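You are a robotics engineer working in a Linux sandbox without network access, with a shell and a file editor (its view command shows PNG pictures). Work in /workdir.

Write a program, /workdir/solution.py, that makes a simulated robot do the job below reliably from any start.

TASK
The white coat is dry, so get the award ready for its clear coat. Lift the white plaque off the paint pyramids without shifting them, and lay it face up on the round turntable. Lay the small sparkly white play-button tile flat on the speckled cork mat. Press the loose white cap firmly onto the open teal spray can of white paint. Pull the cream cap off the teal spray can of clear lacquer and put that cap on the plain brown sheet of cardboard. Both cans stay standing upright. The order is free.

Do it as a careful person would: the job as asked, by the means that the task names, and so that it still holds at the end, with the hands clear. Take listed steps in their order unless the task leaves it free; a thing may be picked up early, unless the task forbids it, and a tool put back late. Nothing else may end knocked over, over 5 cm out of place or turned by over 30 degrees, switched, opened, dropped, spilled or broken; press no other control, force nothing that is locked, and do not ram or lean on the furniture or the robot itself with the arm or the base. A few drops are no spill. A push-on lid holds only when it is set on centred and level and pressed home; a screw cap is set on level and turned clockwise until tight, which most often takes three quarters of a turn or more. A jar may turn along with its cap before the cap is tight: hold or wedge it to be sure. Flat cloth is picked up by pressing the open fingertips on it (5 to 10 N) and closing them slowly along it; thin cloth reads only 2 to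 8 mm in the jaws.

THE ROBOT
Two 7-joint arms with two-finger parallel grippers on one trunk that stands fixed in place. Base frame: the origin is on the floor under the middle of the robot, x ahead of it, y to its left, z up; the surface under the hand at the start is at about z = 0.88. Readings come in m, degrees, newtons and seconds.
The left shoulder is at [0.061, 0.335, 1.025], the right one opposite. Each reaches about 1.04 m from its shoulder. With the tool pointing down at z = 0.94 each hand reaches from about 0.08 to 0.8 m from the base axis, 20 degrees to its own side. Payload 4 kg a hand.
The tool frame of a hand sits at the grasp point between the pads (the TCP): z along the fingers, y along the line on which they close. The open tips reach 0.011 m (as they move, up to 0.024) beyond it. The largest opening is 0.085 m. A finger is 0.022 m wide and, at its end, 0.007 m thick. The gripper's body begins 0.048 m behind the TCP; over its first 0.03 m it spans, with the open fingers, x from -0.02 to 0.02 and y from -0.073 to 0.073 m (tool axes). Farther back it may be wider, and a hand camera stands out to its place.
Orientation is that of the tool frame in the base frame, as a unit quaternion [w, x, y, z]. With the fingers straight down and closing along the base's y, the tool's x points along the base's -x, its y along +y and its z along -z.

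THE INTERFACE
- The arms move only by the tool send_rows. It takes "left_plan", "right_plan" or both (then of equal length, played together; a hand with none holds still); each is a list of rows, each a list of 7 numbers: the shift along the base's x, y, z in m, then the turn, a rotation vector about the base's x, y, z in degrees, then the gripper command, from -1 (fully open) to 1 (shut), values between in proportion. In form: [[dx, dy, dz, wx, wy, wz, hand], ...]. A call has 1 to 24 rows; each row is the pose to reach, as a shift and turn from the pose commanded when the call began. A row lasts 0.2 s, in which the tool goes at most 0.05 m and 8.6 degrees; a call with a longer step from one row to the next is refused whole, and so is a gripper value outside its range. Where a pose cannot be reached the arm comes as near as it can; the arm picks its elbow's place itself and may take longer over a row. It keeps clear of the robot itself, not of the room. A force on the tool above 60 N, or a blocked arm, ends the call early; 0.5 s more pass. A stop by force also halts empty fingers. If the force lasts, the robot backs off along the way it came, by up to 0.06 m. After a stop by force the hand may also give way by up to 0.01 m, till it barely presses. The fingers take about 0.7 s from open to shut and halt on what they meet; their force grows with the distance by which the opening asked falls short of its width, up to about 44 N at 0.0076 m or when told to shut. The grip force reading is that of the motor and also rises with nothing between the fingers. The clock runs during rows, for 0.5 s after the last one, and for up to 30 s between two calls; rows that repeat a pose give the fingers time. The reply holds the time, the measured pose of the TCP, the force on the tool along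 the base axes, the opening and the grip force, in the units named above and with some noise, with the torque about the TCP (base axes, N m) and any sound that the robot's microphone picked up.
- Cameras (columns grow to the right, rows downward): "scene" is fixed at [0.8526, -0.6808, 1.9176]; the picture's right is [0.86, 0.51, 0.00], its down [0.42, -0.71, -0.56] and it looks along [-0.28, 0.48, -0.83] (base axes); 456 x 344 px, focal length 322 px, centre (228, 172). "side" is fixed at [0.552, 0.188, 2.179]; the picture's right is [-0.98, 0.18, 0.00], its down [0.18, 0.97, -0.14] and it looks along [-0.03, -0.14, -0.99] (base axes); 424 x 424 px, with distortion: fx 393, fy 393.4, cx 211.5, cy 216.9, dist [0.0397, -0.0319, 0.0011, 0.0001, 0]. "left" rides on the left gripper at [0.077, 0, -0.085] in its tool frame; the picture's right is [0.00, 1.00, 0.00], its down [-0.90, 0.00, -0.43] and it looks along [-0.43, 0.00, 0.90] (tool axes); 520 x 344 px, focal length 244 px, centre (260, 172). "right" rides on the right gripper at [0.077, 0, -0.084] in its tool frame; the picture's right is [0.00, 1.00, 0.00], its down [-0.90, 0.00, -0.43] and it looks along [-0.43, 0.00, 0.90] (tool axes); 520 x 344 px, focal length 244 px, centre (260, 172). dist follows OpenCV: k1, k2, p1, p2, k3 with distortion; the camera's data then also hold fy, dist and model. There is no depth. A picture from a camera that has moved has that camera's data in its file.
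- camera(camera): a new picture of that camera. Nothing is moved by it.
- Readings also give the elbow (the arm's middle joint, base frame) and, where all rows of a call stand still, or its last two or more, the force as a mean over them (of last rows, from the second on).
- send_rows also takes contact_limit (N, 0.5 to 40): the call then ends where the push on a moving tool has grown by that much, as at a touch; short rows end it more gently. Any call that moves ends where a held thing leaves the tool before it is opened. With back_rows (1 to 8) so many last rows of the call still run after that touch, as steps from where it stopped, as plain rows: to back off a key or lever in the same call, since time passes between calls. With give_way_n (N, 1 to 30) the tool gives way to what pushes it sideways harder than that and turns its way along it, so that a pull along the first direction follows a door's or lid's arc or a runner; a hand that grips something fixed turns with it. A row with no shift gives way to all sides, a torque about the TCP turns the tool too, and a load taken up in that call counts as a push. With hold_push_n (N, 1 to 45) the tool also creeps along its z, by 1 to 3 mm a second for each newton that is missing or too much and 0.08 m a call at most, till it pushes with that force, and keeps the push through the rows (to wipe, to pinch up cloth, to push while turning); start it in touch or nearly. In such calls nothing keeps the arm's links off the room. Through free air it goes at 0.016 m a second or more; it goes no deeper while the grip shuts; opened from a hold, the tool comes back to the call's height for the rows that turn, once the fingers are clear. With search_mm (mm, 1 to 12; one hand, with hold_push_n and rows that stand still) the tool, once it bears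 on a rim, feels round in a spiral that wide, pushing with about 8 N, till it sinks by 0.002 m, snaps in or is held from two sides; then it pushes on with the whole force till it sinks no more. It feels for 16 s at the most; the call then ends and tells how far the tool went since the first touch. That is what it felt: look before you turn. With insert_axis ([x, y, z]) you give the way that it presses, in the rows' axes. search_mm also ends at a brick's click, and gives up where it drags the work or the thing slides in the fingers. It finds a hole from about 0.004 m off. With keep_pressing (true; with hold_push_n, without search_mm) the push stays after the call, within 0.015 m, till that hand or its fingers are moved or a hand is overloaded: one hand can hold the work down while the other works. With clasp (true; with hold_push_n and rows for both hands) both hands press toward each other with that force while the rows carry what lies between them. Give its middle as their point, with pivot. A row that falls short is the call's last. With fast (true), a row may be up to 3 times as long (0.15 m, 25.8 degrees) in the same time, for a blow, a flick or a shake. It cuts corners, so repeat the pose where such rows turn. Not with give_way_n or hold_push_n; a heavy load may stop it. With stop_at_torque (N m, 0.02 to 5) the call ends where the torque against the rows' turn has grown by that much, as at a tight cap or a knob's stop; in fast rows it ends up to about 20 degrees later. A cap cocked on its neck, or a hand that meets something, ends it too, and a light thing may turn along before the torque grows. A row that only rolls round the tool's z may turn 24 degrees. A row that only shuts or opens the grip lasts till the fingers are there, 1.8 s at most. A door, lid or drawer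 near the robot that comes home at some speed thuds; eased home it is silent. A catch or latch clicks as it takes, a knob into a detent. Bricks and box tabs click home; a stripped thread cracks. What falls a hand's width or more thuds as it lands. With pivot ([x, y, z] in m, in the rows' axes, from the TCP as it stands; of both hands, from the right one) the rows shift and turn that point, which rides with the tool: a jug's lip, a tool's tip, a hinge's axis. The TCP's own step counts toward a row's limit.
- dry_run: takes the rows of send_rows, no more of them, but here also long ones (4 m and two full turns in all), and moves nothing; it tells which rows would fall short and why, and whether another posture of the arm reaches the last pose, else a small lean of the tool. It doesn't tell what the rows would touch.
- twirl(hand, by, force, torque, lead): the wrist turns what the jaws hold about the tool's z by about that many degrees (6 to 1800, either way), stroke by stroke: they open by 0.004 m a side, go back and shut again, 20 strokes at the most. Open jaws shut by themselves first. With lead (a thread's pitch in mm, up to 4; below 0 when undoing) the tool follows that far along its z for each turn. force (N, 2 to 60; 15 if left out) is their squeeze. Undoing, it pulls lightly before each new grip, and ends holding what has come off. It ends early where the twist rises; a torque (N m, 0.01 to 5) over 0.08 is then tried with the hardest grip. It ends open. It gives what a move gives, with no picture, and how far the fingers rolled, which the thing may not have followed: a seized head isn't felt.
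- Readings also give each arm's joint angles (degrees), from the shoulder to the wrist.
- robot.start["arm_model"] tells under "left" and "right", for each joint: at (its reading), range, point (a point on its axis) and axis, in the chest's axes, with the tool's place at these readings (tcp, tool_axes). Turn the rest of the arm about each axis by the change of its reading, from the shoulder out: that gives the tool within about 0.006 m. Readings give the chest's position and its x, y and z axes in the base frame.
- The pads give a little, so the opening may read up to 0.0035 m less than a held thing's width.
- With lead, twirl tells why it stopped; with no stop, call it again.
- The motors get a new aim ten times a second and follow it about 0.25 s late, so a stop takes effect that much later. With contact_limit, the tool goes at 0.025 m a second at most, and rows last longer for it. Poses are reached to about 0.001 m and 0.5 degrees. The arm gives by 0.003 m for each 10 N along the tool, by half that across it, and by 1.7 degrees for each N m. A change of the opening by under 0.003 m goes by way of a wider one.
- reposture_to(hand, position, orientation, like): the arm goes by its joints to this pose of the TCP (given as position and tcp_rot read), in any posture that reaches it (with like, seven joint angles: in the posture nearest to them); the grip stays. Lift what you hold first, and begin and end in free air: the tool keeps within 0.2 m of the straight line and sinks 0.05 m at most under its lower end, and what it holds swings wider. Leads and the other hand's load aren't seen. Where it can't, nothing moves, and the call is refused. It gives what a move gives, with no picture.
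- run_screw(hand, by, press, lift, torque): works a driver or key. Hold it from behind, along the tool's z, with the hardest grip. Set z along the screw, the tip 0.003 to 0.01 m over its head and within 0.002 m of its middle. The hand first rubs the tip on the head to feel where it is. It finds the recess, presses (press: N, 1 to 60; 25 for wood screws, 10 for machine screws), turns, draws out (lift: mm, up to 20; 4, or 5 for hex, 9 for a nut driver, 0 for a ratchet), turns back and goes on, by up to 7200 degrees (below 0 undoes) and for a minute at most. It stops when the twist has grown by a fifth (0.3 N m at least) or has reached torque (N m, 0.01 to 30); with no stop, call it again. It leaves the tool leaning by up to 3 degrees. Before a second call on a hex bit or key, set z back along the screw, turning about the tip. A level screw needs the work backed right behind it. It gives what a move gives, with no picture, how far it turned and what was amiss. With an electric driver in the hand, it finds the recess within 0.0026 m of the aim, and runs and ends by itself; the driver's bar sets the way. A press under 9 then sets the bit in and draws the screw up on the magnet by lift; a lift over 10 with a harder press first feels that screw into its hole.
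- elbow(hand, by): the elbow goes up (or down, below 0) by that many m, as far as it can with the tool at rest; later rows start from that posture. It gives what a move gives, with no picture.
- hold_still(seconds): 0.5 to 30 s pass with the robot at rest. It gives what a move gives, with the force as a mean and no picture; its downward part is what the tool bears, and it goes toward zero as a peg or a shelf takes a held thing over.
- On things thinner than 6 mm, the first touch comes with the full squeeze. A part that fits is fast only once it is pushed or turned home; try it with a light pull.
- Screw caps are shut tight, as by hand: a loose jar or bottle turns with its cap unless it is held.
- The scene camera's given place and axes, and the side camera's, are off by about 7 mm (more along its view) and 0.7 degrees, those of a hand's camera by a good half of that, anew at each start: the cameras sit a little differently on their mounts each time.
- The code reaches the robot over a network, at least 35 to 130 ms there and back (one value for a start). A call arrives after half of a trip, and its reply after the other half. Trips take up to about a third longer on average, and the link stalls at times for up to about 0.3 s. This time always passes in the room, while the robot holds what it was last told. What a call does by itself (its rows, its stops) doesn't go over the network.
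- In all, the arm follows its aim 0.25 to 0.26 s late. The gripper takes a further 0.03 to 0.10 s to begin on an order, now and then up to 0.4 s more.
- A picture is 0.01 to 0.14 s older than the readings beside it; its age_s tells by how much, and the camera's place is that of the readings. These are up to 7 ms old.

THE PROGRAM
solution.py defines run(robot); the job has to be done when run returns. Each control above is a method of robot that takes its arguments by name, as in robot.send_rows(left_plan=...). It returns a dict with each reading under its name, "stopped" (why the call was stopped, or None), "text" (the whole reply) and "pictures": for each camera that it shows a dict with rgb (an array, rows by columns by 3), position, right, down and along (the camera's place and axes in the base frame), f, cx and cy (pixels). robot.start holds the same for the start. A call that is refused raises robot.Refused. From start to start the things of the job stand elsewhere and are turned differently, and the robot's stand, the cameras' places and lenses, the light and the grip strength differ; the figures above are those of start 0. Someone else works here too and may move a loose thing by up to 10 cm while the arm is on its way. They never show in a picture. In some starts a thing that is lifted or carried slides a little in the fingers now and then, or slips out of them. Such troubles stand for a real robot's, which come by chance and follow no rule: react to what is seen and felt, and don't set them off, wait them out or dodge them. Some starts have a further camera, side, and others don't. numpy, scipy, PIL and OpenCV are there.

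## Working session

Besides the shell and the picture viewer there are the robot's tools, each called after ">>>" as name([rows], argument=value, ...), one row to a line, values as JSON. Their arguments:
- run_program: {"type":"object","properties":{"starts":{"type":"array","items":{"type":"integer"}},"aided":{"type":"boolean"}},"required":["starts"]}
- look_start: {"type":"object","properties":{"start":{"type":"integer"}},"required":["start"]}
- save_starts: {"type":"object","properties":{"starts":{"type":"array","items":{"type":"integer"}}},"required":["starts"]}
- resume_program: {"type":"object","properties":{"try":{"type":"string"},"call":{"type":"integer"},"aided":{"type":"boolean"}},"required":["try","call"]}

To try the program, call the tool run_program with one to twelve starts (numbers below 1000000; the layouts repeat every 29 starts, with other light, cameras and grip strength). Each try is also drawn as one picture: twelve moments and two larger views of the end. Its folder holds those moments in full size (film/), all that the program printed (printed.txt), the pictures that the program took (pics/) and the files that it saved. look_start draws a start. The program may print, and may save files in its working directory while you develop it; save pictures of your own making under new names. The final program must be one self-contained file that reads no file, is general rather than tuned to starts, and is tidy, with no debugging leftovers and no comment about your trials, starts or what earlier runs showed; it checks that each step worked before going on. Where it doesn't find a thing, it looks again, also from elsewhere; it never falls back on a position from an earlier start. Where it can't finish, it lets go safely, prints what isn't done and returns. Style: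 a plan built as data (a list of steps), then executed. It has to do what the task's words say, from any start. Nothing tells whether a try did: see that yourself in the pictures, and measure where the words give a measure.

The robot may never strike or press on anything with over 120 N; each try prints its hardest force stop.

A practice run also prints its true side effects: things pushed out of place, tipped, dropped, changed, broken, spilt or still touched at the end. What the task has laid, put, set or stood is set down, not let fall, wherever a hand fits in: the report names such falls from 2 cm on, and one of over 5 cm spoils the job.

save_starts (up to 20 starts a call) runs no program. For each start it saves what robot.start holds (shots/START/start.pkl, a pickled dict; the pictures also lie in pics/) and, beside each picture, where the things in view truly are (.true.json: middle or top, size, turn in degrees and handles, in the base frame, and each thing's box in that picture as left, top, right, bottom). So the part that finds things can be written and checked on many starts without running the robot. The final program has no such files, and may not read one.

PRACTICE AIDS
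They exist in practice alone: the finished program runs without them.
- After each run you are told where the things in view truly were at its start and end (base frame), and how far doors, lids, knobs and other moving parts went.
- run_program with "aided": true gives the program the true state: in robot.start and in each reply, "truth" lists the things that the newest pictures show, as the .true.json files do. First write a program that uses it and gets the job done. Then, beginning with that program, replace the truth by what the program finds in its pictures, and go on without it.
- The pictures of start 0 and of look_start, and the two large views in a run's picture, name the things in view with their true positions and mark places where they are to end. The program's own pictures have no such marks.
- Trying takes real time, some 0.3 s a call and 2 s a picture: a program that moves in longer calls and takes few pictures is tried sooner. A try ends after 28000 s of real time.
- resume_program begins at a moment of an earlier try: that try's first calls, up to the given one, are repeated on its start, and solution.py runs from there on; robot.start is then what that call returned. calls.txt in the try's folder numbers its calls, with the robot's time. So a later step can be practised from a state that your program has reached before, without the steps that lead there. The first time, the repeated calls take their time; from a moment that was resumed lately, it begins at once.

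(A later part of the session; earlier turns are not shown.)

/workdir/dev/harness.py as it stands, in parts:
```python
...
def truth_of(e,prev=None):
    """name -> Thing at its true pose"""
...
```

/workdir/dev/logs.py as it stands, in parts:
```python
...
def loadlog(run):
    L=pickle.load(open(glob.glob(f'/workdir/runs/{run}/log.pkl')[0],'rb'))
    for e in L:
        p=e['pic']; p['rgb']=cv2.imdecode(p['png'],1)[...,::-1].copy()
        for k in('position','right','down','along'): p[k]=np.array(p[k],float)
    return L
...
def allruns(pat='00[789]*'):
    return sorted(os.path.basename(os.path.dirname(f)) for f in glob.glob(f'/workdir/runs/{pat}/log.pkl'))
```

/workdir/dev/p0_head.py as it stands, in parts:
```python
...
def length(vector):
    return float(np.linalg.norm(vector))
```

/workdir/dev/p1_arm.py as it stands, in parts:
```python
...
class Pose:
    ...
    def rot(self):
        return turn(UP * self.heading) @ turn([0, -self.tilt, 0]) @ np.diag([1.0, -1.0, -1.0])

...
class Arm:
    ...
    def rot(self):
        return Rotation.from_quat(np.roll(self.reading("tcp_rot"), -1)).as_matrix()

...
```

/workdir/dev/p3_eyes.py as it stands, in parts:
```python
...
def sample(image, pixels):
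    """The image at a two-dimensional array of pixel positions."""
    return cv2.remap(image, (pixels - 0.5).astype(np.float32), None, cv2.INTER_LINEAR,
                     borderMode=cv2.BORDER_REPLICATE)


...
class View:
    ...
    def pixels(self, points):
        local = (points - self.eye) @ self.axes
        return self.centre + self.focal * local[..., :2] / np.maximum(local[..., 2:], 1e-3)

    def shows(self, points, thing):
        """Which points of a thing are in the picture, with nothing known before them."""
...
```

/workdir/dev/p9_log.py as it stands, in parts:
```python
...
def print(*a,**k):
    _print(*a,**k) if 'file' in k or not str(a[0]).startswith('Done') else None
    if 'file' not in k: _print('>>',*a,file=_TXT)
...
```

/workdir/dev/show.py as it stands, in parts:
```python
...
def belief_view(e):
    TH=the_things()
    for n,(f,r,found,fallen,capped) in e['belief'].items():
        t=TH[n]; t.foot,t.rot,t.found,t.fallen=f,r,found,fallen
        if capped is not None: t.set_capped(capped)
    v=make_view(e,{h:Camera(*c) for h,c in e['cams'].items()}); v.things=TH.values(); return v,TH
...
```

```bash
cd /workdir/dev; sed -n 1,330p p4_job.py
```

```text
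# ------------------------------------------------------------- finding a way

class Mover:
    """Takes the hands about without touching anything."""
    CRUISE = TABLE + 0.255

    def __init__(self, arms, things):
        self.arms, self.things = arms, things
        self.fixtures = []

    def obstacles(self):
        return [thing for thing in self.things.values() if thing.found] + self.fixtures

    def clearance(self, arm, pose, apart_from=(), opening=OPEN):
        """The least gap between the arm at a pose, with its load, and all else."""
        balls = arm.balls(pose, opening)
        if arm.load:
            rim = arm.load.carried_to(pose.at, pose.rot).rim_points()
            balls = np.vstack([balls, np.pad(rim, ((0, 0), (0, 1)))])
            apart_from = (*apart_from, arm.load.thing)
        gaps = [np.min(thing.distance(balls[:, :3]) - balls[:, 3]) for thing in self.obstacles()
                if thing not in apart_from and thing.top > TABLE + 0.012]
        others = arm.partner.balls_now()
        apart = np.linalg.norm(balls[:, None, :3] - others[None, :, :3], axis=2)
        return float(min([*gaps, np.min(apart - balls[:, None, 3] - others[None, :, 3]) + 0.01]))

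    def strain(self, arm, poses, apart_from=(), opening=OPEN):
        """A cost for working at these poses: low in easy reach and with room around."""
        slack = min(arm.slack(pose) for pose in poses)
        if slack < 0:
            return np.inf
        gap = min(self.clearance(arm, pose, apart_from, opening) for pose in poses)
        if gap < 0.004:
            return np.inf
        askew = max(abs(pose.heading - arm.outward(pose.at)) for pose in poses)
        return 25 * max(0.04 - slack, 0) + 60 * max(0.035 - gap, 0) + (askew / 110) ** 2

    def routes(self, arm, goal):
        """Ways to a pose, best first: low ones with a load, else over all that stands."""
        start = arm.pose
        if length((goal.at - start.at)[:2]) < 0.04 and abs(goal.heading - start.heading) < 15:
            yield [goal]
        across = np.cross(UP, level(bearing(goal.at - start.at)))
        low, high = sorted((start.at[2], goal.at[2]))
        heights = [max(high, self.CRUISE) + more for more in (0, 0.04, 0.08)]
        if arm.load:
            lower = {round(z + more, 2) for z, more in product((low, high), (0.005, 0.025, 0.055))}
            heights = sorted(z for z in lower if z < heights[0]) + heights
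        for z, bend, back in product(heights, (0, 0.06, -0.06, 0.12, -0.12, 0.18, -0.18), (0, 0.1)):
            out = start.backed(back)
            middle = out.toward(goal, 0.5).shifted(bend * across).at_height(z)
            for stretch in (0.1, 0.18) if z < high else (0.0,):
                leave, arrive = (self.leg(end, middle, stretch) for end in (out, goal))
                yield [out, *map(arm.drawn_in, [*leave, middle, *arrive[::-1]]), goal]

    @staticmethod
    def leg(end, middle, stretch):
        """From a route's end to the height of its middle: up at once, or down after a stretch."""
        if end.at[2] <= middle.at[2]:
            return [end.at_height(middle.at[2])]
        share = min(stretch / max(length((middle.at - end.at)[:2]), 1e-6), 1.0)
        return [end.toward(middle, share).at_height(z) for z in (end.at[2], middle.at[2])]

    def route(self, arm, goal, then=()):
        """A clear way to a pose from which the arm can go on through `then`, or None."""
        opening = arm.opening
        ends = [(pose.at, self.clearance(arm, pose, opening=opening)) for pose in (arm.pose, goal)]

        def clear(pose):
            needed = min([0.03] + [gap - 0.003 + 0.1 * length(pose.at - at) for at, gap in ends])
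            return arm.slack(pose) > -0.006 and self.clearance(arm, pose, opening=opening) > needed

        asked = 0
        for way in self.routes(arm, goal):
            if all(map(clear, way)) and all(map(clear, steps_along([arm.pose, *way], 0.025, 10))):
                if arm.can_follow([*way, *then]):
                    return way
                asked += 1
                if asked == 3:
                    break
        return None

    def travel(self, arm, options):
        """Go to the first pose of the cheapest option (cost, poses, tag) that has a way."""
        options = sorted((option for option in options if np.isfinite(option[0])),
                         key=lambda option: option[0])
        for _, poses, tag in options[:4] + options[4:60:4]:
            way = self.route(arm, poses[0], poses[1:])
            if way:
                arm.go(*way, step=0.03 if arm.load else 0.048, angle=6.0 if arm.load else 8.0)
                return tag
        raise Trouble(f"the {arm.name} hand finds no way to where it is needed")

    def park(self, arm):
        """Take the hand up to its own side, clear of the work."""
        rest = Pose(np.array([0.3, 0.6 * arm.side, TABLE + 0.33]), 45.0 * arm.side, 15.0)
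        if length(arm.pose.at - rest.at) > 0.01:
            self.travel(arm, [(0, [rest], None)])

    def overlook(self, arm, point, distance, tilt=25.0, aside=0.0):
        """Go to where the hand camera has a good view of a point."""
        options = []
        for off, lean in product((0, 25, -25, 50, -50), (0, 15, -15, 30)):
            pose = Pose(point, arm.outward(point) + aside + off, tilt + lean).backed(distance)
            options.append((self.strain(arm, [pose]) + abs(off) / 30 + abs(lean) / 20, [pose], None))
        self.travel(arm, options)


# ----------------------------------------------------------- handling things

@dataclass
class Grasp:
    """A way to take a thing: `place` gives the tool pose for the thing as it lies."""
    place: callable
    width: float
    cost: float
    opening: float = OPEN


class Handler:
    """Finds things, takes them, carries them and sets them down."""
    HOVER = 0.10
    SURVEYS = (((0.42, 0.25, 0.32, -95, 8), (0.42, 0.2, 0.37, -10, 22),
                (0.52, 0.24, 0.37, -5, 42), (0.47, 0.46, 0.37, 30, 25)),
               ((0.36, 0.42, 0.36, -30, 20), (0.5, 0.22, 0.35, -35, 35),
                (0.55, 0.4, 0.36, 10, 35), (0.36, 0.55, 0.36, 55, 20)))

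    def __init__(self, robot):
        self.link = Link(robot)
        self.arms = {name: Arm(self.link, name) for name in ("left", "right")}
        for arm, partner in zip(self.arms.values(), reversed(self.arms.values())):
            arm.partner = partner
        self.things = the_things()
        self.eyes = Eyes(self.link, self.arms, self.things)
        self.mover = Mover(self.arms, self.things)
        self.pyramids = None

    # Looking.

    def tour(self, stations, arms):
        """Views of the whole table from stations (x, y, height, heading, tilt) of the left hand."""
        views = []
        for (x, y, z, heading, tilt), arm in product(stations, arms):
            pose = Pose(np.array([x, y * arm.side, TABLE + z]), float(heading * arm.side), float(tilt))
            if arm.load:
                continue
            if arm.pose.at[2] > TABLE + 0.28:
                arm.go(pose)
            else:
                self.mover.travel(arm, [(0, [pose], None)])
            views.append(self.eyes.view(arm))
        return views

    def survey(self):
        wanted = [thing for thing in self.things.values() if thing.name != "cream cap"]
        views = [self.eyes.view(arm, self.link.robot.start["pictures"][arm.name]) for arm in self.arms.values()]
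        for stations in self.SURVEYS:
            views += self.tour(stations, self.arms.values())
            self.eyes.survey(views, wanted)
            if all(thing.found for thing in wanted):
                break
        self.mover.fixtures = red_bag(views)
        self.note_pyramids()

    def note_pyramids(self):
        plaque = self.things["plaque"]
        if self.pyramids is None and plaque.found:
            self.pyramids = Thing("pyramids", (0.08, 0.065), 0.02, PYRAMID_HEIGHT,
                                  foot=plaque.foot - UP * PYRAMID_HEIGHT, rot=plaque.rot)
            self.mover.fixtures.append(self.pyramids)

    def look(self, arm, thing):
        """Look at a thing from where the hand is; gives how far it lies from where it was."""
        before = thing.point(*thing.half)
        if self.eyes.look(arm, thing):
            return length(thing.point(*thing.half) - before)
        thing.found = False
        self.find(arm, thing)
        return np.inf

    def find(self, arm, thing):
        """Search for a thing whose place isn't known: near where it was, then everywhere."""
        if thing.found:
            return
        spot, views = thing.middle * (1, 1, 0) + UP * TABLE, []
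        for tilt, aside in ((15, -40), (40, 0), (15, 40)):
            with suppress(Trouble):
                self.mover.overlook(arm, spot, 0.3, tilt, aside)
                views.append(self.eyes.view(arm))
        if views and self.eyes.search(thing, Chart.around(spot, 0.25, views)):
            return
        for stations in self.SURVEYS:
            views += self.tour(stations, self.arms.values())
            if self.eyes.search(thing, Chart(views, *WORK_AREA)):
                return
        raise Trouble(f"the {thing.name} is not to be found")

    # Taking.

    def approach(self, arm, thing, grasps, apart_from=(), failed=()):
        """Bring the hand before a thing, looking again at each stage; gives the chosen grasp."""
        self.find(arm, thing)
        for _ in range(5):
            options = []
            for grasp in grasps():
                pose = grasp.place()
                poses = [pose.backed(self.HOVER), pose]
                if pose.tilt > 55:
                    poses.insert(0, arm.drawn_in(replace(poses[0].at_height(Mover.CRUISE), tilt=50.0)))
                cost = grasp.cost + self.mover.strain(arm, poses, (thing, *apart_from), grasp.opening)
                cost += sum(2 for other in failed
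                            if length(other.at - pose.at) < 0.01 and abs(other.heading - pose.heading) < 20)
                options.append((cost, poses, grasp))
            grasp = self.mover.travel(arm, options)
            arm.asked_opening = grasp.opening
            if self.look(arm, thing) > 0.02:
                continue
            if grasp.place().tilt > 55:
                arm.go(grasp.place().backed(self.HOVER))
                if self.look(arm, thing) > 0.02:
                    continue
            arm.go(grasp.place().backed(0.06))
            if self.look(arm, thing) < 0.008:
                return grasp
        raise Trouble(f"the {thing.name} is never quite where it was seen")

    def take(self, arm, thing, grasps, apart_from=()):
        failed = []
        for _ in range(3):
            grasp = self.approach(arm, thing, grasps, apart_from, failed)
            pose = grasp.place()
            arm.go(pose.backed(0.045))
            touched, _ = arm.feel(pose, 5.0, step=0.005)
            if not touched or length(arm.position - pose.at) < 0.005:
                arm.trim(arm.pose.raised(0.0005) if touched else pose)
                arm.set_opening(min(grasp.width + 0.004, arm.opening))
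                arm.set_opening(0.0)
                if abs(arm.opening - grasp.width) < 0.005:
                    arm.hold(thing)
                    return
                arm.set_opening(grasp.opening)
            failed.append(pose)
            arm.go(pose.backed(0.05), step=0.02)
            arm.go(arm.drawn_in(pose.backed(self.HOVER)))
        raise Trouble(f"the {arm.name} hand gets no hold of the {thing.name}")

    def lift(self, arm, by):
        arm.go(arm.pose.raised(by), step=0.008)
        self.eyes.look_in_hand(arm)

    # Setting down.

    def carry(self, arm, spots, above, headings, leans=(0.0,), apart_from=()):
        """Carry the load to `above` over one of the spots (cost, point); gives point and lean."""
        options = []
        for (cost, point), heading, lean in product(spots, headings, leans):
            pose = arm.load.resting_on(point, heading, lean)
            poses = [pose.raised(above), pose, pose.backed(0.07)]
            regrasp = [replace(pose, tilt=10 + lean / 2)] if lean else []
            if -46 < pose.tilt < (72 if pose.at[2] < TABLE + 0.06 else 100):
                cost += self.mover.strain(arm, poses[:2] + regrasp, apart_from) + abs(lean) / 30
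                cost += 0 if arm.slack(poses[2]) > 0 else np.inf
                options.append((cost + abs(heading - arm.pose.heading) / 70, poses, (point, lean)))
        chosen = self.mover.travel(arm, options)
        self.eyes.look_in_hand(arm)
        return chosen

    def set_down(self, arm, point, lean=0.0):
        """Lower the load till it rests at about that point, and let go."""
        pose = arm.load.resting_on(point, arm.pose.heading, lean)
        arm.go(pose.at_height(max(arm.pose.at[2], pose.at[2] + 0.008)), step=0.02, angle=4.0)
        arm.go(pose.at_height(min(arm.pose.at[2], pose.at[2] + 0.012)), step=0.02)
        touched, _ = arm.feel(pose.raised(-0.015), 5.0, step=0.002)
        thing = arm.load.thing
        if not touched:
            raise Trouble(f"the {thing.name} finds nothing to rest on")
        self.let_go(arm)
        thing.rot = turn(UP * thing.yaw) if lean == 0 else thing.rot
        thing.foot = thing.foot + UP * (point[2] - thing.bottom)
        thing.fallen = False

    def let_go(self, arm):
        """Open the fingers, and draw the hand back from what it held."""
        width, arm.load = arm.load.width, None
        arm.set_opening(min(width + 0.022, OPEN))
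        arm.go(arm.pose.backed(0.04), step=0.015)
        arm.asked_opening = OPEN
        arm.go(arm.drawn_in(arm.pose.backed(self.HOVER - 0.04)))

    def is_free(self, thing, point):
        """Whether the bare table has room for a thing there."""
        room = length(thing.half) + thing.radius + 0.015
        edge = self.things["turntable"].foot[0] - 0.14
        return point[0] > edge + room + 0.03 and all(
            other is thing or other.distance(point + UP * 0.001) > room for other in self.mover.obstacles())

    def put_aside(self, arm, leans=(0.0,)):
        """Set the load down on a free spot of the table, as nearly upright as it can be."""
        thing = arm.load.thing
        below = thing.middle * (1, 1, 0) + UP * TABLE
        points = [below + radius * level(angle) for radius in (0.0, 0.07, 0.14, 0.21)
                  for angle in range(0, 360, 45 if radius else 360)]
        spots = [(5 * length(point - below), point) for point in points if self.is_free(thing, point)]
        point, lean = self.carry(arm, spots, 0.03, arm.headings(below, 120, 30), leans)
        self.set_down(arm, point, lean)
        self.look(arm, thing)

    def empty_hand(self, arm):
        """Free a hand without letting anything fall."""
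        if arm.lost_load():
            thing, width, arm.load = arm.load.thing, arm.load.width, None
            thing.found, thing.fallen = False, True
            arm.go(arm.drawn_in(arm.pose.backed(0.06)), step=0.02)
            arm.set_opening(OPEN)
        elif arm.load and arm.load.thing.bottom < TABLE + 0.003:
            self.let_go(arm)
        elif arm.load:
            try:
                self.put_aside(arm)
            except Trouble:
                if arm.load and not arm.lost_load():
                    arm.feel(arm.pose.raised(TABLE - arm.load.thing.bottom - 0.01), 5.0)
                    arm.load.thing.found, arm.load.thing.fallen = False, True
                    self.let_go(arm)
                self.empty_hand(arm)


# ------------------------------------------------------------------- the job
```

```bash
cd /workdir/dev; sed -n 331,800p p4_job.py
```

```text
@dataclass(frozen=True)
class Step:
    """One part of the job: `do` carries it out, and `holds` tells whether it is done."""
    text: str
    do: callable
    holds: callable
    hand: str
    thing: str
    target: str


class Job(Handler):
    TRIES = 6
    HOLDING_REACH = 1.005

    # Grasps.

    @staticmethod
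    def plaque_grasps(arm, plaque):
        """One finger goes into the window, the other outside the bar beside it."""
        width = plaque.half[1] - WINDOW_HALF[1]
        bars = [(0.0, plaque.half[0] - width / 2, 0.0, 90)]
        bars += [(1.5, WINDOW_MIDDLE, side * (plaque.half[1] - width / 2), 0) for side in (-1, 1)]

        def place(x, y, facing, tilt):
            depth = tip_reach(width) * np.cos(np.radians(tilt)) + 0.011 * np.sin(np.radians(tilt))
            at = plaque.point(x, y, depth + 0.002)
            pose = Pose(at, arm.outward(at) + wrap(plaque.yaw + facing - arm.outward(at)), tilt)
            return pose.shifted(-0.012 * np.sin(np.radians(tilt)) * level(pose.heading))

        return [Grasp(partial(place, x, y, facing + flip, tilt), width, cost + tilt / 30, width + 0.024)
                for (cost, x, y, facing), flip, tilt in product(bars, (0, 180), (0, 8, 16, 24))]

    def tile_grasps(self, arm, tile):
        """Across the tile, with the fingertips just off whatever it lies on."""
        width = 2 * tile.half[1]

        def place(x, flip, tilt):
            depth = tip_reach(width) * np.cos(np.radians(tilt)) + 0.011 * np.sin(np.radians(tilt))
            at = tile.point(x, 0, depth + 0.0008)
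            return Pose(at, arm.outward(at) + wrap(tile.yaw + flip - arm.outward(at)), tilt)

        def blocked(x):
            tips = np.array([tile.point(x + along, side * 0.045, 0.002)
                             for along, side in product((-0.011, 0.011), (-1, 1))])
            return any(other.distance(tips).min() < 0.001 for other in self.eyes.others(tile))

        return [Grasp(partial(place, x, flip, tilt), width, 40 * abs(x) + tilt / 8 + 3 * blocked(x))
                for x, flip, tilt in product((0, -0.025, 0.025), (0, 180), (0, 10))]

    @staticmethod
    def round_grasps(arm, thing, height, tilts):
        """Across a standing cap or can, from any side; `tilts` holds pairs of cost and tilt."""
        def place(heading, tilt):
            return Pose(thing.middle + UP * (height - thing.height / 2), heading, tilt)

        return [Grasp(partial(place, heading, tilt), 2 * thing.radius, cost)
                for (cost, tilt), heading in product(tilts, arm.headings(thing.foot))]

    def can_grasps(self, arm, can):
        return self.round_grasps(arm, can, 0.088, [(0.0, 78.0), (0.3, 72.0), (0.3, 84.0)])

    def righting_grasps(self, arm, cap):
        """Grasps of a cap that lies on its side or top, from which the hand can turn it further up."""
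        if cap.lean > 135:
            return self.round_grasps(arm, cap, 0.028, [(0, 50.0), (0.2, 60.0), (0.2, -42.0), (0.4, -30.0)])

        def place(flip, tilt):
            heading = bearing(cap.rot[:, 2]) + flip
            return Pose(cap.middle, arm.outward(cap.foot) + wrap(heading - arm.outward(cap.foot)), tilt)

        ways = [(0, 180, 50), (0.2, 180, 60), (0.2, 0, -42), (0.4, 0, -30)]
        ways += [(4, flip, tilt) for flip, tilt in product((0, 180), (0, 20, 40))]
        return [Grasp(partial(place, flip, tilt), 2 * cap.radius, cost) for cost, flip, tilt in ways]

    # Parts of steps.

    def stand_up(self, arm, cap):
        """Turn a fallen cap, a quarter turn at a time, till it stands."""
        for _ in range(4):
            if cap.lean < 45:
                return
            self.take(arm, cap, lambda: self.righting_grasps(arm, cap))
            self.lift(arm, 0.03)
            self.put_aside(arm, (0.0, 90.0, -90.0))
        raise Trouble(f"the {cap.name} cannot be stood up")

    def is_open_on_top(self, arm, cap):
        """Feel for the lid of a standing cap with the shut fingers."""
        tilts = [(tilt / 20, tilt) for tilt in (0.0, 12.0, 24.0)]
        grasp = self.approach(arm, cap, lambda: self.round_grasps(arm, cap, cap.height + 0.014, tilts))
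        arm.set_opening(0.0)
        arm.go(grasp.place().raised(0.022), step=0.02)
        touched, _ = arm.feel(grasp.place(), 3.0, step=0.002)
        arm.go(grasp.place().raised(0.06), step=0.02)
        arm.set_opening(OPEN)
        return not touched

    def lay(self, arm, target, spread, headings):
        """Set the load down on the target, and see that it lies there."""
        thing = arm.load.thing
        for _ in range(4):
            offsets = product({-spread, 0, spread}, repeat=2)
            spots = [(20 * np.hypot(x, y), target.point(x, y, target.height)) for x, y in offsets]
            point, _ = self.carry(arm, spots, 0.03, headings, apart_from=(target, self.pyramids))
            before = target.foot
            self.look(arm, target)
            if length(target.foot - before) < 0.015 and length((thing.middle - point)[:2]) < 0.03:
                self.set_down(arm, point + target.foot - before)
                self.look(arm, thing)
                return
        raise Trouble(f"the {thing.name} cannot be brought to the {target.name}")

    def shift_can(self, arm, can, spots):
        """Carry a can, just clear of the table and turned as it was, to one of `spots()`."""
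        def grasps():
            point = min(spots(), key=lambda spot: spot[0], default=(0, can.foot))[1]
            for grasp in self.can_grasps(arm, can):
                there = grasp.place().shifted(point - can.foot)
                poses = [there, there.backed(self.HOVER)]
                yield replace(grasp, cost=grasp.cost + self.mover.strain(arm, poses, (can,)))

        self.take(arm, can, grasps)
        if can.home is None:
            can.home = can.foot
        choice = spots()
        self.lift(arm, 0.008)
        self.set_down(arm, *self.carry(arm, choice, 0.008, [arm.pose.heading]))
        self.look(arm, can)

    def is_fast(self, arm):
        """Whether the can comes along when its cap is lifted a little."""
        pose = arm.pose
        arm.go(pose.raised(0.005), step=0.002)
        fast = arm.push() < -2.0
        arm.go(pose.raised(0.001), step=0.002)
        return fast

    # The steps.

    def press_cap_on(self, arm, cap, can):
        grip, above = 0.036, 0.06

        def grasps():
            over = [Pose(can.point(z=CAN_RIM + above + grip), arm.outward(can.foot), float(tilt))
                    for tilt in range(8, 57, 8)]
            tilts = [(pose.tilt / 40 + 25 * max(0.06 - arm.slack(pose), 0), pose.tilt)
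                     for pose in over if arm.slack(pose) > 0]
            return self.round_grasps(arm, cap, grip, tilts)

        self.find(arm, can)
        if not arm.load:
            self.find(arm, cap)
            if cap.fallen and cap.bottom < TABLE + 0.1 or cap.lean > 45:
                self.stand_up(arm, cap)
                if self.is_open_on_top(arm, cap):
                    cap.place_like(cap.moved(np.array([0, 0, 0, 0, 180, 0])))
                    self.stand_up(arm, cap)
            on_can = can.distance(cap.middle) < 0
            self.take(arm, cap, grasps, (can,) if on_can else ())
            if on_can and self.is_fast(arm):
                return self.leave_cap_on(arm, cap, can)
            self.lift(arm, above if on_can else 0.03)
        for _ in range(4):
            aside = 0.05 + 0.0014 * arm.pose.tilt
            self.mover.travel(arm, [
                (self.mover.strain(arm, [pose.shifted(-aside * level(pose.heading)).raised(above),
                                         pose.raised(above), pose], (can,))
                 + abs(pose.heading - arm.pose.heading) / 70,
                 [pose.shifted(-aside * level(pose.heading)).raised(above), pose.raised(above), pose], None)
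                for pose in (arm.load.resting_on(can.point(z=CAN_RIM), heading)
                             for heading in arm.headings(can.foot, 90))])
            self.eyes.look_in_hand(arm)
            if self.look(arm, can) < 0.02:
                break
        else:
            raise Trouble(f"the {cap.name} cannot be brought to the {can.name}")
        for height in (above, 0.03):
            arm.go(arm.load.resting_on(can.point(z=CAN_RIM), arm.pose.heading).raised(height), step=0.015)
            self.eyes.look_in_hand(arm)
        seat = arm.load.resting_on(can.point(z=CAN_RIM), arm.pose.heading)
        arm.trim(seat.raised(0.02))
        _, sounds = arm.feel(seat.raised(-0.022), 22.0, step=0.002)
        if "snap" in sounds or self.is_fast(arm):
            return self.leave_cap_on(arm, cap, can)
        self.lift(arm, above)
        self.put_aside(arm)
        raise Trouble(f"the {cap.name} does not snap on")

    def leave_cap_on(self, arm, cap, can):
        self.let_go(arm)
        cap.found, cap.fallen = False, False
        can.set_capped(True)
        self.look(arm, can)

    def lay_tile(self, arm, tile, mat):
        self.find(arm, mat)
        if not arm.load:
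            self.take(arm, tile, lambda: self.tile_grasps(arm, tile))
            self.lift(arm, 0.03)
        self.lay(arm, mat, 0.03, [arm.pose.heading, *arm.headings(mat.foot, 90, 30)])

    def lay_plaque(self, arm, plaque, turntable):
        self.find(arm, turntable)
        if not arm.load:
            self.find(arm, plaque)
            self.note_pyramids()
            self.take(arm, plaque, lambda: self.plaque_grasps(arm, plaque), (turntable, self.pyramids))
            self.lift(arm, 0.022)
        self.lay(arm, turntable, 0.0, [arm.pose.heading + off for off in range(-90, 91, 15)])

    def pull_cap_off(self, arm, cap, can):
        holder = arm.partner

        def within_reach():
            points = [holder.shoulder * (1, 1, 0) + UP * TABLE + reach * level(holder.outward(can.foot) + off)
                      for reach, off in product(self.HOLDING_REACH - np.array([0.02, 0.06]), range(-12, 13, 2))]
            return [(10 * length(point - can.foot), point) for point in points if self.is_free(can, point)]

        self.find(arm, can)
        if length((can.foot - holder.shoulder)[:2]) > self.HOLDING_REACH:
            self.shift_can(arm, can, within_reach)
        self.mover.park(arm)
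        self.take(holder, can, lambda: self.can_grasps(holder, can))
        tilts = [(abs(tilt - 30) / 30, float(tilt)) for tilt in (14, 22, 30, 38, 46)]
        self.take(arm, can, lambda: self.round_grasps(arm, can, CAN_RIM + 0.033, tilts))
        cap.foot, cap.rot, cap.found = can.point(z=CAN_RIM), np.eye(3), True
        can.set_capped(False)
        arm.hold(cap)
        arm.go(arm.pose.raised(0.024), step=0.003)
        arm.go(arm.drawn_in(arm.pose.raised(0.045)), step=0.012)
        self.eyes.look_in_hand(arm)
        self.let_go(holder)

    def lay_cap(self, arm, cap, sheet):
        self.find(arm, sheet)
        if not arm.load:
            self.find(arm, cap)
            can = self.things[CAN_OF[cap.name]]
            if can.distance(cap.middle) < 0:
                cap.found = False
                can.set_capped(True)
                raise Trouble(f"the {cap.name} is still on its can")
            self.stand_up(arm, cap)
            tilts = [(abs(tilt - 16) / 30, float(tilt)) for tilt in range(0, 65, 8)]
            self.take(arm, cap, lambda: self.round_grasps(arm, cap, 0.033, tilts))
            self.lift(arm, 0.03)
        self.lay(arm, sheet, 0.03, arm.headings(sheet.foot))

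    def put_back(self, arm, can, _):
        self.shift_can(arm, can, lambda: [(0, can.home)])

    # What is to hold after them.

    def is_capped(self, _, can):
        return can.capped

    def is_uncapped(self, _, can):
        return can.found and not can.capped

    def lies_on(self, thing, target):
        held = any(arm.load and arm.load.thing is thing for arm in self.arms.values())
        return (thing.found and target.found and not (thing.fallen or held) and thing.lean < 5
                and abs(thing.bottom - target.top) < 0.004
                and target.beside(thing.middle) < -min(thing.size, 0.09))

    def is_home(self, can, _):
        return can.found and (can.home is None or length(can.foot - can.home) < 0.02)

    # Working through the plan.

    def is_done(self, step):
        return step.holds(self, self.things[step.thing], self.things[step.target])

    def attempt(self, action, *arguments):
        try:
            action(*arguments)
        except Trouble as trouble:
            print(f"Trouble: {trouble}.")

    def carry_out(self, step):
        arm, thing = self.arms[step.hand], self.things[step.thing]
        if arm.partner.load:
            self.empty_hand(arm.partner)
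        if arm.lost_load() or arm.load and (arm.load.thing is not thing or isinstance(thing, Can)):
            self.empty_hand(arm)
        self.mover.park(arm.partner)
        step.do(self, arm, thing, self.things[step.target])

    def review(self, step):
        """Look once more at what a step has left."""
        arm = self.arms[step.hand]
        self.mover.park(arm.partner)
        for thing in {self.things[step.thing], self.things[step.target]}:
            if thing.found:
                self.mover.overlook(arm, thing.middle, 0.22)
                self.look(arm, thing)

    def work(self, plan, tries):
        """Do the first step that is open and ready, till there is none."""
        while True:
            open_steps = [step for step in plan if not self.is_done(step)]
            ready = [step for k, step in enumerate(open_steps) if tries[step] < self.TRIES
                     and not any(earlier.thing == step.thing for earlier in open_steps[:k])]
            if not ready:
                break
            tries[ready[0]] += 1
            self.attempt(self.carry_out, ready[0])
        for arm in self.arms.values():
            self.attempt(self.empty_hand, arm)

    def execute(self, plan):
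        tries = Counter()
        self.attempt(self.survey)
        self.work(plan, tries)
        for step in plan:
            if step.holds in (Job.lies_on, Job.is_capped):
                self.attempt(self.review, step)
        self.work(plan, tries)
        for arm in self.arms.values():
            self.attempt(self.mover.park, arm)
        for step in plan:
            print("Done:" if self.is_done(step) else "NOT DONE:", step.text)


PLAN = [
    Step("press the white cap onto the can of white paint",
         Job.press_cap_on, Job.is_capped, "left", "white cap", "white can"),
    Step("lay the tile on the cork mat",
         Job.lay_tile, Job.lies_on, "left", "tile", "mat"),
    Step("lay the plaque on the turntable",
         Job.lay_plaque, Job.lies_on, "right", "plaque", "turntable"),
    Step("pull the cream cap off the can of lacquer",
         Job.pull_cap_off, Job.is_uncapped, "right", "cream cap", "lacquer can"),
    Step("put the cream cap on the cardboard",
         Job.lay_cap, Job.lies_on, "right", "cream cap", "cardboard"),
    Step("leave the can of lacquer standing in its place",
         Job.put_back, Job.is_home, "right", "lacquer can", "lacquer can"),
]


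def run(robot):
    Job(robot).execute(PLAN)
```

```bash
cd /workdir/dev; cat p9_log.py ed.py build.sh; cat show.py t8.py t6.py harness.py logs.py; ls ../runs
```

```text
# ---- development logging
import pickle, sys, traceback, time
_LOG=[]; _TXT=open('trace.txt','w'); _TRUE={}
_NAMES={'painted plaque':'plaque','turntable plate':'turntable','opal play button':'tile','cork mat':'mat','white paint spray can':'white can','lacquer spray can':'lacquer can','cardboard scrap':'cardboard'}
_call=Link.call
def _who():
    who=[]; f=sys._getframe(2); tag=None
    while f and len(who)<6:
        if f.f_code.co_name not in('send','run','_run','<genexpr>','<lambda>','<listcomp>','view','attempt','work','execute','carry_out','_w') and f.f_code.co_filename==_logged.__code__.co_filename:
            who.append(f.f_code.co_name)
            if tag is None and f.f_code.co_name in('look','find'): tag=f.f_locals['thing'].name
            if tag is None and f.f_code.co_name=='look_in_hand': tag=f.f_locals['arm'].load.thing.name
        f=f.f_back
    return '<'.join(who),tag
def _note(truth):
    mv=''
    for t in truth or []:
        k=_NAMES.get(t['name'])
        if t['name']=='spray can cap' and t['centre'][1]>-0.9: k='white cap' if t['centre'][1]>-0.09 else 'cream cap'
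        if t['name']=='paint pyramid' or not k or 'centre' not in t: continue
        old=_TRUE.get(k); _TRUE[k]=t
        if old and length(np.subtract(old['centre'],t['centre']))>0.0025: mv+=f" [{k} {old['centre']}->{t['centre']} yaw {t.get('yaw')} tilt {t.get('tilt')}]"
    return mv
def _logged(self,control,**a):
    who,tag=_who()
    r=_call(self,control,**a); R=self.readings
    if control=='camera':
        p=dict(r['pictures'][a['camera']]); p['png']=cv2.imencode('.png',p.pop('rgb')[...,::-1])[1]
        _LOG.append(dict(cam=a['camera'],pic=p,truth=r.get('truth'),read={k:v for k,v in R.items() if k not in('pictures','truth','text')},who=who,tag=tag,
            belief={n:(t.foot,t.rot,t.found,t.fallen,getattr(t,'capped',None)) for n,t in _JOB[0].things.items()},cams={h:(c.mount.copy(),c.cast.copy()) for h,c in _JOB[0].eyes.cameras.items()}))
        print(f"#{len(_LOG)-1} camera {a['camera']} {who} {tag}{_note(r.get('truth'))}",file=_TXT)
    elif control=='dry_run':
        if 'short' in r['text']: print('   dry',who,r['text'][:200],file=_TXT)
    else:
        for h in ('left','right'):
            if f'{h}_plan' in a or a.get('hand')==h or control=='hold_still':
                n=len(a.get(f'{h}_plan',[])); ps=_JOB[0].arms[h].measured_pose(_JOB[0].arms[h].pose.heading)
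                print(f"{R['time']:6.1f} {h[0].upper()} {who} n{n} p{R[h+'_position']} h{ps.heading:.0f} t{ps.tilt:.0f} F{R[h+'_force']} op{R[h+'_opening']} J{[int(j) for j in R[h+'_joint angles']]} {r.get('heard') or ''} {(r['stopped'] or '')[:100]}",file=_TXT)
    _TXT.flush()
    return r
Link.call=_logged
def _state(t):
    s=f"{t.name} mid {np.round(t.middle,4).tolist()} yaw {t.yaw:.0f} lean {t.lean:.1f}"
    if t.name in _TRUE:
        e=(t.middle-_TRUE[t.name]['centre'])*1000; s+=f" err {e[0]:.1f},{e[1]:.1f},{e[2]:.1f} truetilt {_TRUE[t.name].get('tilt')}"
    return s
_adopt=Eyes.adopt
def _adopt_logged(thing,fits,needed):
    before=thing.middle; ok=_adopt(thing,fits,needed); who=sys._getframe(1).f_code.co_name
    sc=' '.join('%.2f'%s for s in (sorted([s for s,_ in fits],reverse=True)[:3] if who!='look_in_hand' else [s for s,_ in fits]))
    if ok or who!='look' or needed!=max(needed,0.4) or needed==Eyes.SURE: print(f"   = {who} {'OK' if ok else 'FAIL'} [{sc}] need {needed:.2f} moved {length(thing.middle-before)*1000:.1f} {_state(thing)}",file=_TXT)
    return ok
Eyes.adopt=staticmethod(_adopt_logged)
_print=print
def print(*a,**k):
    _print(*a,**k) if 'file' in k or not str(a[0]).startswith('Done') else None
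    if 'file' not in k: _print('>>',*a,file=_TXT)
_JOB=[]; _init=Job.__init__
def _init2(self,robot): _JOB.append(self); _init(self,robot)
Job.__init__=_init2
_run=run
def run(robot):
    _note(robot.start.get('truth'))
    for c,p in robot.start['pictures'].items():
        p=dict(p); p['png']=cv2.imencode('.png',p.pop('rgb')[...,::-1])[1]
        _LOG.append(dict(cam=c,pic=p,truth=robot.start.get('truth'),read={k:v for k,v in robot.start.items() if k not in('pictures','truth','text')},who='start',tag=None))
    try: _run(robot)
    except Exception:
        traceback.print_exc(file=_TXT); _print(traceback.format_exc()[-500:])
    finally:
        _print('cpu',time.process_time(),file=_TXT); _TXT.close(); pickle.dump(_LOG,open('log.pkl','wb'))
def sub(f,a,b,n=1):
    s=open('/workdir/dev/'+f).read(); assert a in s,(f,a); assert n==0 or s.count(a)==1,(f,a,s.count(a)); open('/workdir/dev/'+f,'w').write(s.replace(a,b))
def between(f,a,b,new):
    s=open('/workdir/dev/'+f).read(); i=s.index(a); j=s.index(b,i+1) if b else len(s); open('/workdir/dev/'+f,'w').write(s[:i]+new+s[j:])
cd /workdir/dev; cat p0_head.py p1_arm.py p2_things.py p3_eyes.py p3b_eyes.py p4_job.py $@ > ../solution.py; python3 -m pyflakes ../solution.py 2>/dev/null | head; python3 -c "
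import ast;ast.parse(open('/workdir/solution.py').read())"; wc -l ../solution.py
exec(open('/workdir/dev/harness.py').read())
import sys
def belief_view(e):
    TH=the_things()
    for n,(f,r,found,fallen,capped) in e['belief'].items():
        t=TH[n]; t.foot,t.rot,t.found,t.fallen=f,r,found,fallen
        if capped is not None: t.set_capped(capped)
    v=make_view(e,{h:Camera(*c) for h,c in e['cams'].items()}); v.things=TH.values(); return v,TH
if __name__=='__main__':
    ims=[];lab=[]
    for a in sys.argv[2:]:
        r,idx=a.split(':'); L=loadlog(r)
        for i in eval('['+idx+']'):
            v,TH=belief_view(L[i]); t=TH.get(L[i]['tag'])
            if t is not None:
                g=settle(t,[v],sliding(t,0.003)); lab.append(f"{r[4:]} {i} {t.name} e{edge_rating(g,[v]):.2f} c{colour_rating(g,[v]):.2f}")
                for sp,col in g.patches:
                    P=g.foot+sp[:,0]@g.rot.T; N=sp[:,1]@g.rot.T; tw=v.eye-P; sh=v.shows(P,g)&((tw*N).sum(1)>0.15*np.linalg.norm(tw,axis=1))
                    if sh.any(): print(r,i,t.name,col,sh.sum(),np.median(sample(v.colours,v.pixels(P[sh])[None])[0]-v.camera.cast,0).round(2),'cast',v.camera.cast[:2].round(2))
                ims.append(draw(v,[g],1))
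            else: ims.append(v.rgb); lab.append(f"{r[4:]} {i}")
    sheet(ims,int(sys.argv[1]),labels=lab)
from show import *
import collections
D=collections.defaultdict(list)
for r in allruns(sys.argv[1]):
    L=loadlog(r)
    for i,e in enumerate(L):
        if 'belief' not in e or (r.endswith(('15','26')) and i>62): continue
        v,TH=belief_view(e); T=truth_of(e)
        for n,t in TH.items():
            if not t.found or n not in T or length((T[n].foot-t.foot)[:2])>0.006: continue
            if 'in_hand' in e['who']: continue
            for k,(sp,col) in enumerate(t.patches):
                P=t.foot+sp[:,0]@t.rot.T; N=sp[:,1]@t.rot.T; tw=v.eye-P; cs=(tw*N).sum(1)/np.linalg.norm(tw,axis=1); c=sample(v.colours,v.pixels(P)[None])[0]-v.camera.cast
                sh=v.shows(P,t)&(cs>0.15)&(c[:,2]<5.56)
                if sh.sum()>=4: D[n,k,tuple(col[:4])].append([*np.median(c[sh],0),np.median(cs[sh])])
for k,a in sorted(D.items()):
    a=np.array(a); print(k,len(a)); print('     p3',np.percentile(a,3,0).round(2),'med',np.median(a,0).round(2),'p97',np.percentile(a,97,0).round(2), 'corr rg/bg %.2f'%np.corrcoef(a[:,0],a[:,1])[0,1])
exec(open('harness.py').read())
cv2.setNumThreads(1)
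S=[]
for r in allruns():
    L=loadlog(r); cams={h:Camera(*c) for h,c in pickle.load(open(f'cal_{r}.pkl','rb')).items()}
    for i,e in enumerate(L):
        n=e['tag']
        if n!='white cap' or not('look_in_hand' in e['who'] or 'close_on' in e['who']): continue
        T=truth_of(e)
        if n in T and T[n].tilt<1: S.append((make_view(e,cams,[]),T[n]))
for rt,zt,rb,rw in [(0.031,0.05,0.0325,0.0325),(0.0305,0.05,0.0325,0.0325),(0.030,0.05,0.0325,0.0325),(0.0295,0.05,0.0325,0.0325),(0.0305,0.051,0.0325,0.0325),(0.030,0.051,0.0325,0.0325),(0.0305,0.049,0.0325,0.0325),(0.0305,0.05,0.033,0.033),(0.030,0.05,0.033,0.033),(0.0305,0.05,0.032,0.032),(0.030,0.05,0.032,0.032),(0.031,0.0515,0.0325,0.0325),(0.0315,0.052,0.0325,0.0325)]:
    out=[]
    for v,t in S:
        th=Thing('white cap',(0,0),rw,0.05,[ring(zt,rt),ring(0,rb,face=-90)],t.patches,t.foot,t.rot)
        F=slipping(v.arm)
        g=settle(settle(th,[v],F[:3]),[v],F[:3]); g2=settle(g,[v],F)
        R=v.arm.rot; 
        out.append([*((g.foot-t.foot)@R*1000),(g.foot-t.foot)[2]*1000,edge_rating(g,[v])*100,turn_vector(g2.rot@g.rot.T)@R[:,1],edge_rating(g2,[v])*100])
    o=np.array(out); print(rt,zt,rb,rw,'mean',np.mean(o,0).round(1),'sd',o.std(0).round(2))
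for f in('p0_head.py','p1_arm.py','p2_things.py','p3_eyes.py','p3b_eyes.py'): exec(compile(open('/workdir/dev/'+f).read(),f,'exec'))
from logs import *
np.set_printoptions(precision=4,suppress=True,linewidth=200)
NAMES={'painted plaque':'plaque','turntable plate':'turntable','opal play button':'tile','cork mat':'mat','white paint spray can':'white can','lacquer spray can':'lacquer can','cardboard scrap':'cardboard'}
class FakeLink:
    def __init__(s,read): s.readings=read
def truth_of(e,prev=None):
    """name -> Thing at its true pose"""
    T=the_things(); out={}
    for t in e['truth'] or []:
        n=NAMES.get(t['name'])
        if t['name']=='spray can cap':
            if t['centre'][1]<-0.85: continue
            n='white cap' if t['centre'][1]>-0.09 else 'cream cap'
        if n is None: continue
        if n in out and 'centre' not in t: continue
        th=replace(T[n]); c=np.array(t.get('centre',t.get('top')),float)
        if n=='turntable': c[2]=TABLE
        elif 'foot_top_z' in t: c[2]-=t['size'][2]/2
        else: c[2]=TABLE
        if abs(c[2]-TABLE)<0.0016: c[2]=TABLE
        th.foot=c; th.found=True; th.rot=turn(UP*(t.get('yaw',0)+(90 if n=='plaque' else 0))); th.tilt=t.get('tilt',0)
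        out[n]=th
    return out
def make_view(e,cams,blockers=()):
    link=FakeLink(e['read']); arms={n:Arm(link,n) for n in('left','right')}
    arm=arms[e['cam']]; other=arms['left' if e['cam']=='right' else 'right']
    arm.partner=other; v=View(e['pic'],cams[e['cam']],arm,blockers if isinstance(blockers,list) else list(blockers)); v.rgb=e['pic']['rgb']; v.cam=e['cam']; v.arm=arm
    return v
def draw(v,things,scale=2):
    im=cv2.resize(v.rgb,None,fx=scale,fy=scale,interpolation=cv2.INTER_CUBIC)
    for th in things:
        p,_=th.outline(v.eye); sh=v.shows(p,th)
        for q,s in zip(v.pixels(p)*scale,sh):
            if abs(q).max()<5000: cv2.circle(im,(int(q[0]),int(q[1])),1,(255,0,0) if s else (0,0,255),-1)
    return im
import pickle,numpy as np,cv2,glob
def loadlog(run):
    L=pickle.load(open(glob.glob(f'/workdir/runs/{run}/log.pkl')[0],'rb'))
    for e in L:
        p=e['pic']; p['rgb']=cv2.imdecode(p['png'],1)[...,::-1].copy()
        for k in('position','right','down','along'): p[k]=np.array(p[k],float)
    return L
def sheet(ims,cols,out='/workdir/dev/m.png',scale=1.0,labels=None):
    ims=[cv2.resize(np.ascontiguousarray(i[...,::-1]),None,fx=scale,fy=scale,interpolation=cv2.INTER_AREA if scale<1 else cv2.INTER_CUBIC) for i in ims]
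    H=max(i.shape[0] for i in ims); W=max(i.shape[1] for i in ims); rows=(len(ims)+cols-1)//cols
    m=np.zeros((rows*H,cols*W,3),np.uint8)
    for k,i in enumerate(ims):
        if labels: cv2.putText(i,str(labels[k]),(5,16),0,0.5,(0,255,255),1,cv2.LINE_AA)
        m[k//cols*H:k//cols*H+i.shape[0],k%cols*W:k%cols*W+i.shape[1]]=i
    cv2.imwrite(out,m)
if __name__=='__main__':
    import sys
    L=loadlog(sys.argv[1]); idx=eval(sys.argv[2])
    sheet([L[i]['pic']['rgb'] for i in idx],int(sys.argv[3]),scale=float(sys.argv[4]) if len(sys.argv)>4 else 1.0,labels=[f"{i} {L[i]['cam']} {L[i]['tag']}" for i in idx])
import os
def allruns(pat='00[789]*'):
    return sorted(os.path.basename(os.path.dirname(f)) for f in glob.glob(f'/workdir/runs/{pat}/log.pkl'))
003_start0
004_start0
005_start1
005_start5
006_start12
006_start2
006_start3
006_start9
007_start0
007_start12
007_start7
007_start9
008_start14
008_start15
008_start17
008_start23
008_start26
008_start28
008_start3
008_start36
008_start41
008_start8
009_start0
009_start15
009_start17
009_start26
009_start3
009_start41
009_start8
009_start9
```

```bash
cd /workdir/dev; export OMP_NUM_THREADS=1 OPENBLAS_NUM_THREADS=1; cat > t8.py <<'EOF'
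from show import *
import collections
D=collections.defaultdict(list)
for r in allruns(sys.argv[1]):
    L=loadlog(r)
    for i,e in enumerate(L):
        if 'belief' not in e or (r.endswith(('15','26')) and i>80): continue
        v,TH=belief_view(e); T=truth_of(e)
        for n,t in TH.items():
            if n not in T or length((T[n].foot-t.foot)[:2])>0.006: continue
            if 'in_hand' in e['who']: continue
            for k,(sp,col) in enumerate(t.patches):
                P=t.foot+sp[:,0]@t.rot.T; N=sp[:,1]@t.rot.T; tw=v.eye-P; cs=(tw*N).sum(1)/np.linalg.norm(tw,axis=1); c=sample(v.colours,v.pixels(P)[None])[0]-v.camera.cast
                sh=v.shows(P,t)&(cs>0.15)&(c[:,2]<5.56)
                if sh.sum()>=4:
                    m=np.median(c[sh],0); D[n,k,tuple(col[:4])].append([m[0]-m[1],(m[0]+m[1])/2,m[2],m[3],np.median(cs[sh])])
for k,a in sorted(D.items()):
    a=np.array(a); print(k,len(a)); print('     min',a.min(0).round(2),'p5',np.percentile(a,5,0).round(2),'med',np.median(a,0).round(2),'p95',np.percentile(a,95,0).round(2),'max',a.max(0).round(2))
EOF
python3 t8.py '009*'
```

```text
('cardboard', 0, (0.18, -0.19, 4.5, -4.6)) 132
     min [ 0.27 -0.03  4.21 -4.73  0.52] p5 [ 0.28 -0.02  4.34 -4.7   0.57] med [ 0.35 -0.    4.52 -4.59  0.83] p95 [ 0.44  0.01  4.62 -4.43  0.96] max [ 0.46  0.01  4.68 -4.31  0.98]
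('cream cap', 0, (0.03, -0.16, 5.15, -5.0)) 79
     min [-0.01 -0.08  4.35 -5.3   0.68] p5 [ 0.01 -0.07  4.67 -5.22  0.74] med [ 0.11 -0.06  5.37 -5.13  0.88] p95 [ 0.2  -0.02  5.54 -4.71  0.99] max [ 0.22 -0.01  5.55 -4.51  1.  ]
('cream cap', 1, (0.03, -0.16, 5.15, -5.0)) 48
     min [ 0.21 -0.07  4.28 -4.87  0.3 ] p5 [ 0.26 -0.07  4.35 -4.8   0.32] med [ 0.32 -0.06  4.54 -4.61  0.41] p95 [ 0.33 -0.05  4.94 -4.43  0.53] max [ 0.37 -0.05  5.   -4.23  0.55]
('lacquer can', 0, (-0.07, 0.02, 4.3, -4.15)) 99
     min [-0.23 -0.08  3.8  -4.64  0.21] p5 [-0.19 -0.05  3.98 -4.4   0.21] med [-0.09 -0.03  4.29 -4.07  0.43] p95 [ 0.1  -0.01  4.61 -3.63  0.62] max [ 0.11  0.    4.9  -3.51  0.73]
('lacquer can', 1, (0.03, -0.16, 5.15, -5.0)) 78
     min [ 0.13 -0.07  4.73 -5.11  0.27] p5 [ 0.15 -0.07  4.82 -5.05  0.28] med [ 0.2  -0.06  5.04 -4.84  0.5 ] p95 [ 0.25 -0.04  5.27 -4.57  0.68] max [ 0.28 -0.04  5.33 -4.52  0.72]
('lacquer can', 2, (0.03, -0.16, 5.15, -5.0)) 27
     min [ 0.12 -0.08  4.91 -5.23  0.73] p5 [ 0.13 -0.08  4.93 -5.19  0.77] med [ 0.17 -0.07  5.24 -5.07  0.98] p95 [ 0.22 -0.06  5.43 -4.89  0.99] max [ 0.23 -0.06  5.55 -4.85  0.99]
('mat', 0, (0.18, -0.31, 4.9, -4.3)) 74
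     min [ 0.42 -0.1   4.45 -4.54  0.54] p5 [ 0.43 -0.09  4.56 -4.44  0.63] med [ 0.49 -0.06  4.91 -4.18  0.85] p95 [ 0.59 -0.05  5.1  -3.78  0.97] max [ 0.6  -0.04  5.17 -3.62  0.98]
('plaque', 0, (0.0, -0.01, 5.2, -5.0)) 109
     min [-0.03 -0.02  5.02 -5.23  0.58] p5 [-0.02 -0.02  5.06 -5.2   0.64] med [ 0.   -0.01  5.33 -5.13  0.79] p95 [ 0.02 -0.01  5.48 -4.98  0.99] max [ 0.03 -0.01  5.51 -4.91  0.99]
('tile', 0, (-0.015, -0.01, 5.3, -3.75)) 92
     min [-0.12 -0.04  4.79 -4.99  0.61] p5 [-0.1  -0.03  4.94 -4.16  0.75] med [-0.03 -0.01  5.36 -3.51  0.91] p95 [ 0.02 -0.    5.53 -3.27  0.99] max [ 0.05  0.01  5.54 -3.12  0.99]
('turntable', 0, (0.09, -0.19, 5.1, -4.7)) 1
     min [ 0.24 -0.05  5.04 -4.79  0.74] p5 [ 0.24 -0.05  5.04 -4.79  0.74] med [ 0.24 -0.05  5.04 -4.79  0.74] p95 [ 0.24 -0.05  5.04 -4.79  0.74] max [ 0.24 -0.05  5.04 -4.79  0.74]
('white can', 0, (-0.07, 0.02, 4.3, -4.15)) 46
     min [-0.22 -0.06  3.96 -4.5   0.17] p5 [-0.18 -0.05  4.08 -4.4   0.18] med [-0.09 -0.02  4.26 -4.17  0.43] p95 [ 0.01 -0.    4.6  -3.8   0.62] max [ 0.03  0.    4.63 -3.72  0.65]
('white can', 1, (0.0, -0.01, 5.2, -5.0)) 17
     min [ 0.   -0.01  4.75 -5.07  0.21] p5 [ 0.01 -0.01  4.78 -5.06  0.21] med [ 0.01 -0.    5.01 -4.88  0.47] p95 [ 0.04  0.01  5.24 -4.64  0.61] max [ 0.04  0.01  5.29 -4.55  0.62]
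('white can', 2, (0.0, -0.01, 5.2, -5.0)) 23
     min [-0.03 -0.02  5.07 -5.17  0.6 ] p5 [-0.03 -0.02  5.14 -5.17  0.72] med [ 0.01 -0.01  5.24 -5.09  0.95] p95 [ 0.02 -0.    5.37 -5.02  0.99] max [ 0.02 -0.    5.41 -4.97  1.  ]
('white cap', 0, (0.0, -0.01, 5.2, -5.0)) 53
     min [-0.03 -0.02  4.53 -5.17  0.61] p5 [-0.02 -0.01  4.73 -5.16  0.7 ] med [ 0.01 -0.01  5.21 -5.07  0.95] p95 [ 0.03 -0.    5.37 -4.81  0.99] max [ 0.07 -0.    5.41 -4.59  1.  ]
('white cap', 1, (0.0, -0.01, 5.2, -5.0)) 20
     min [ 0.01 -0.01  4.68 -5.03  0.19] p5 [ 0.01 -0.01  4.7  -5.03  0.19] med [ 0.04 -0.    4.92 -4.91  0.3 ] p95 [ 0.06  0.    5.07 -4.71  0.62] max [ 0.06  0.    5.22 -4.67  0.63]
```

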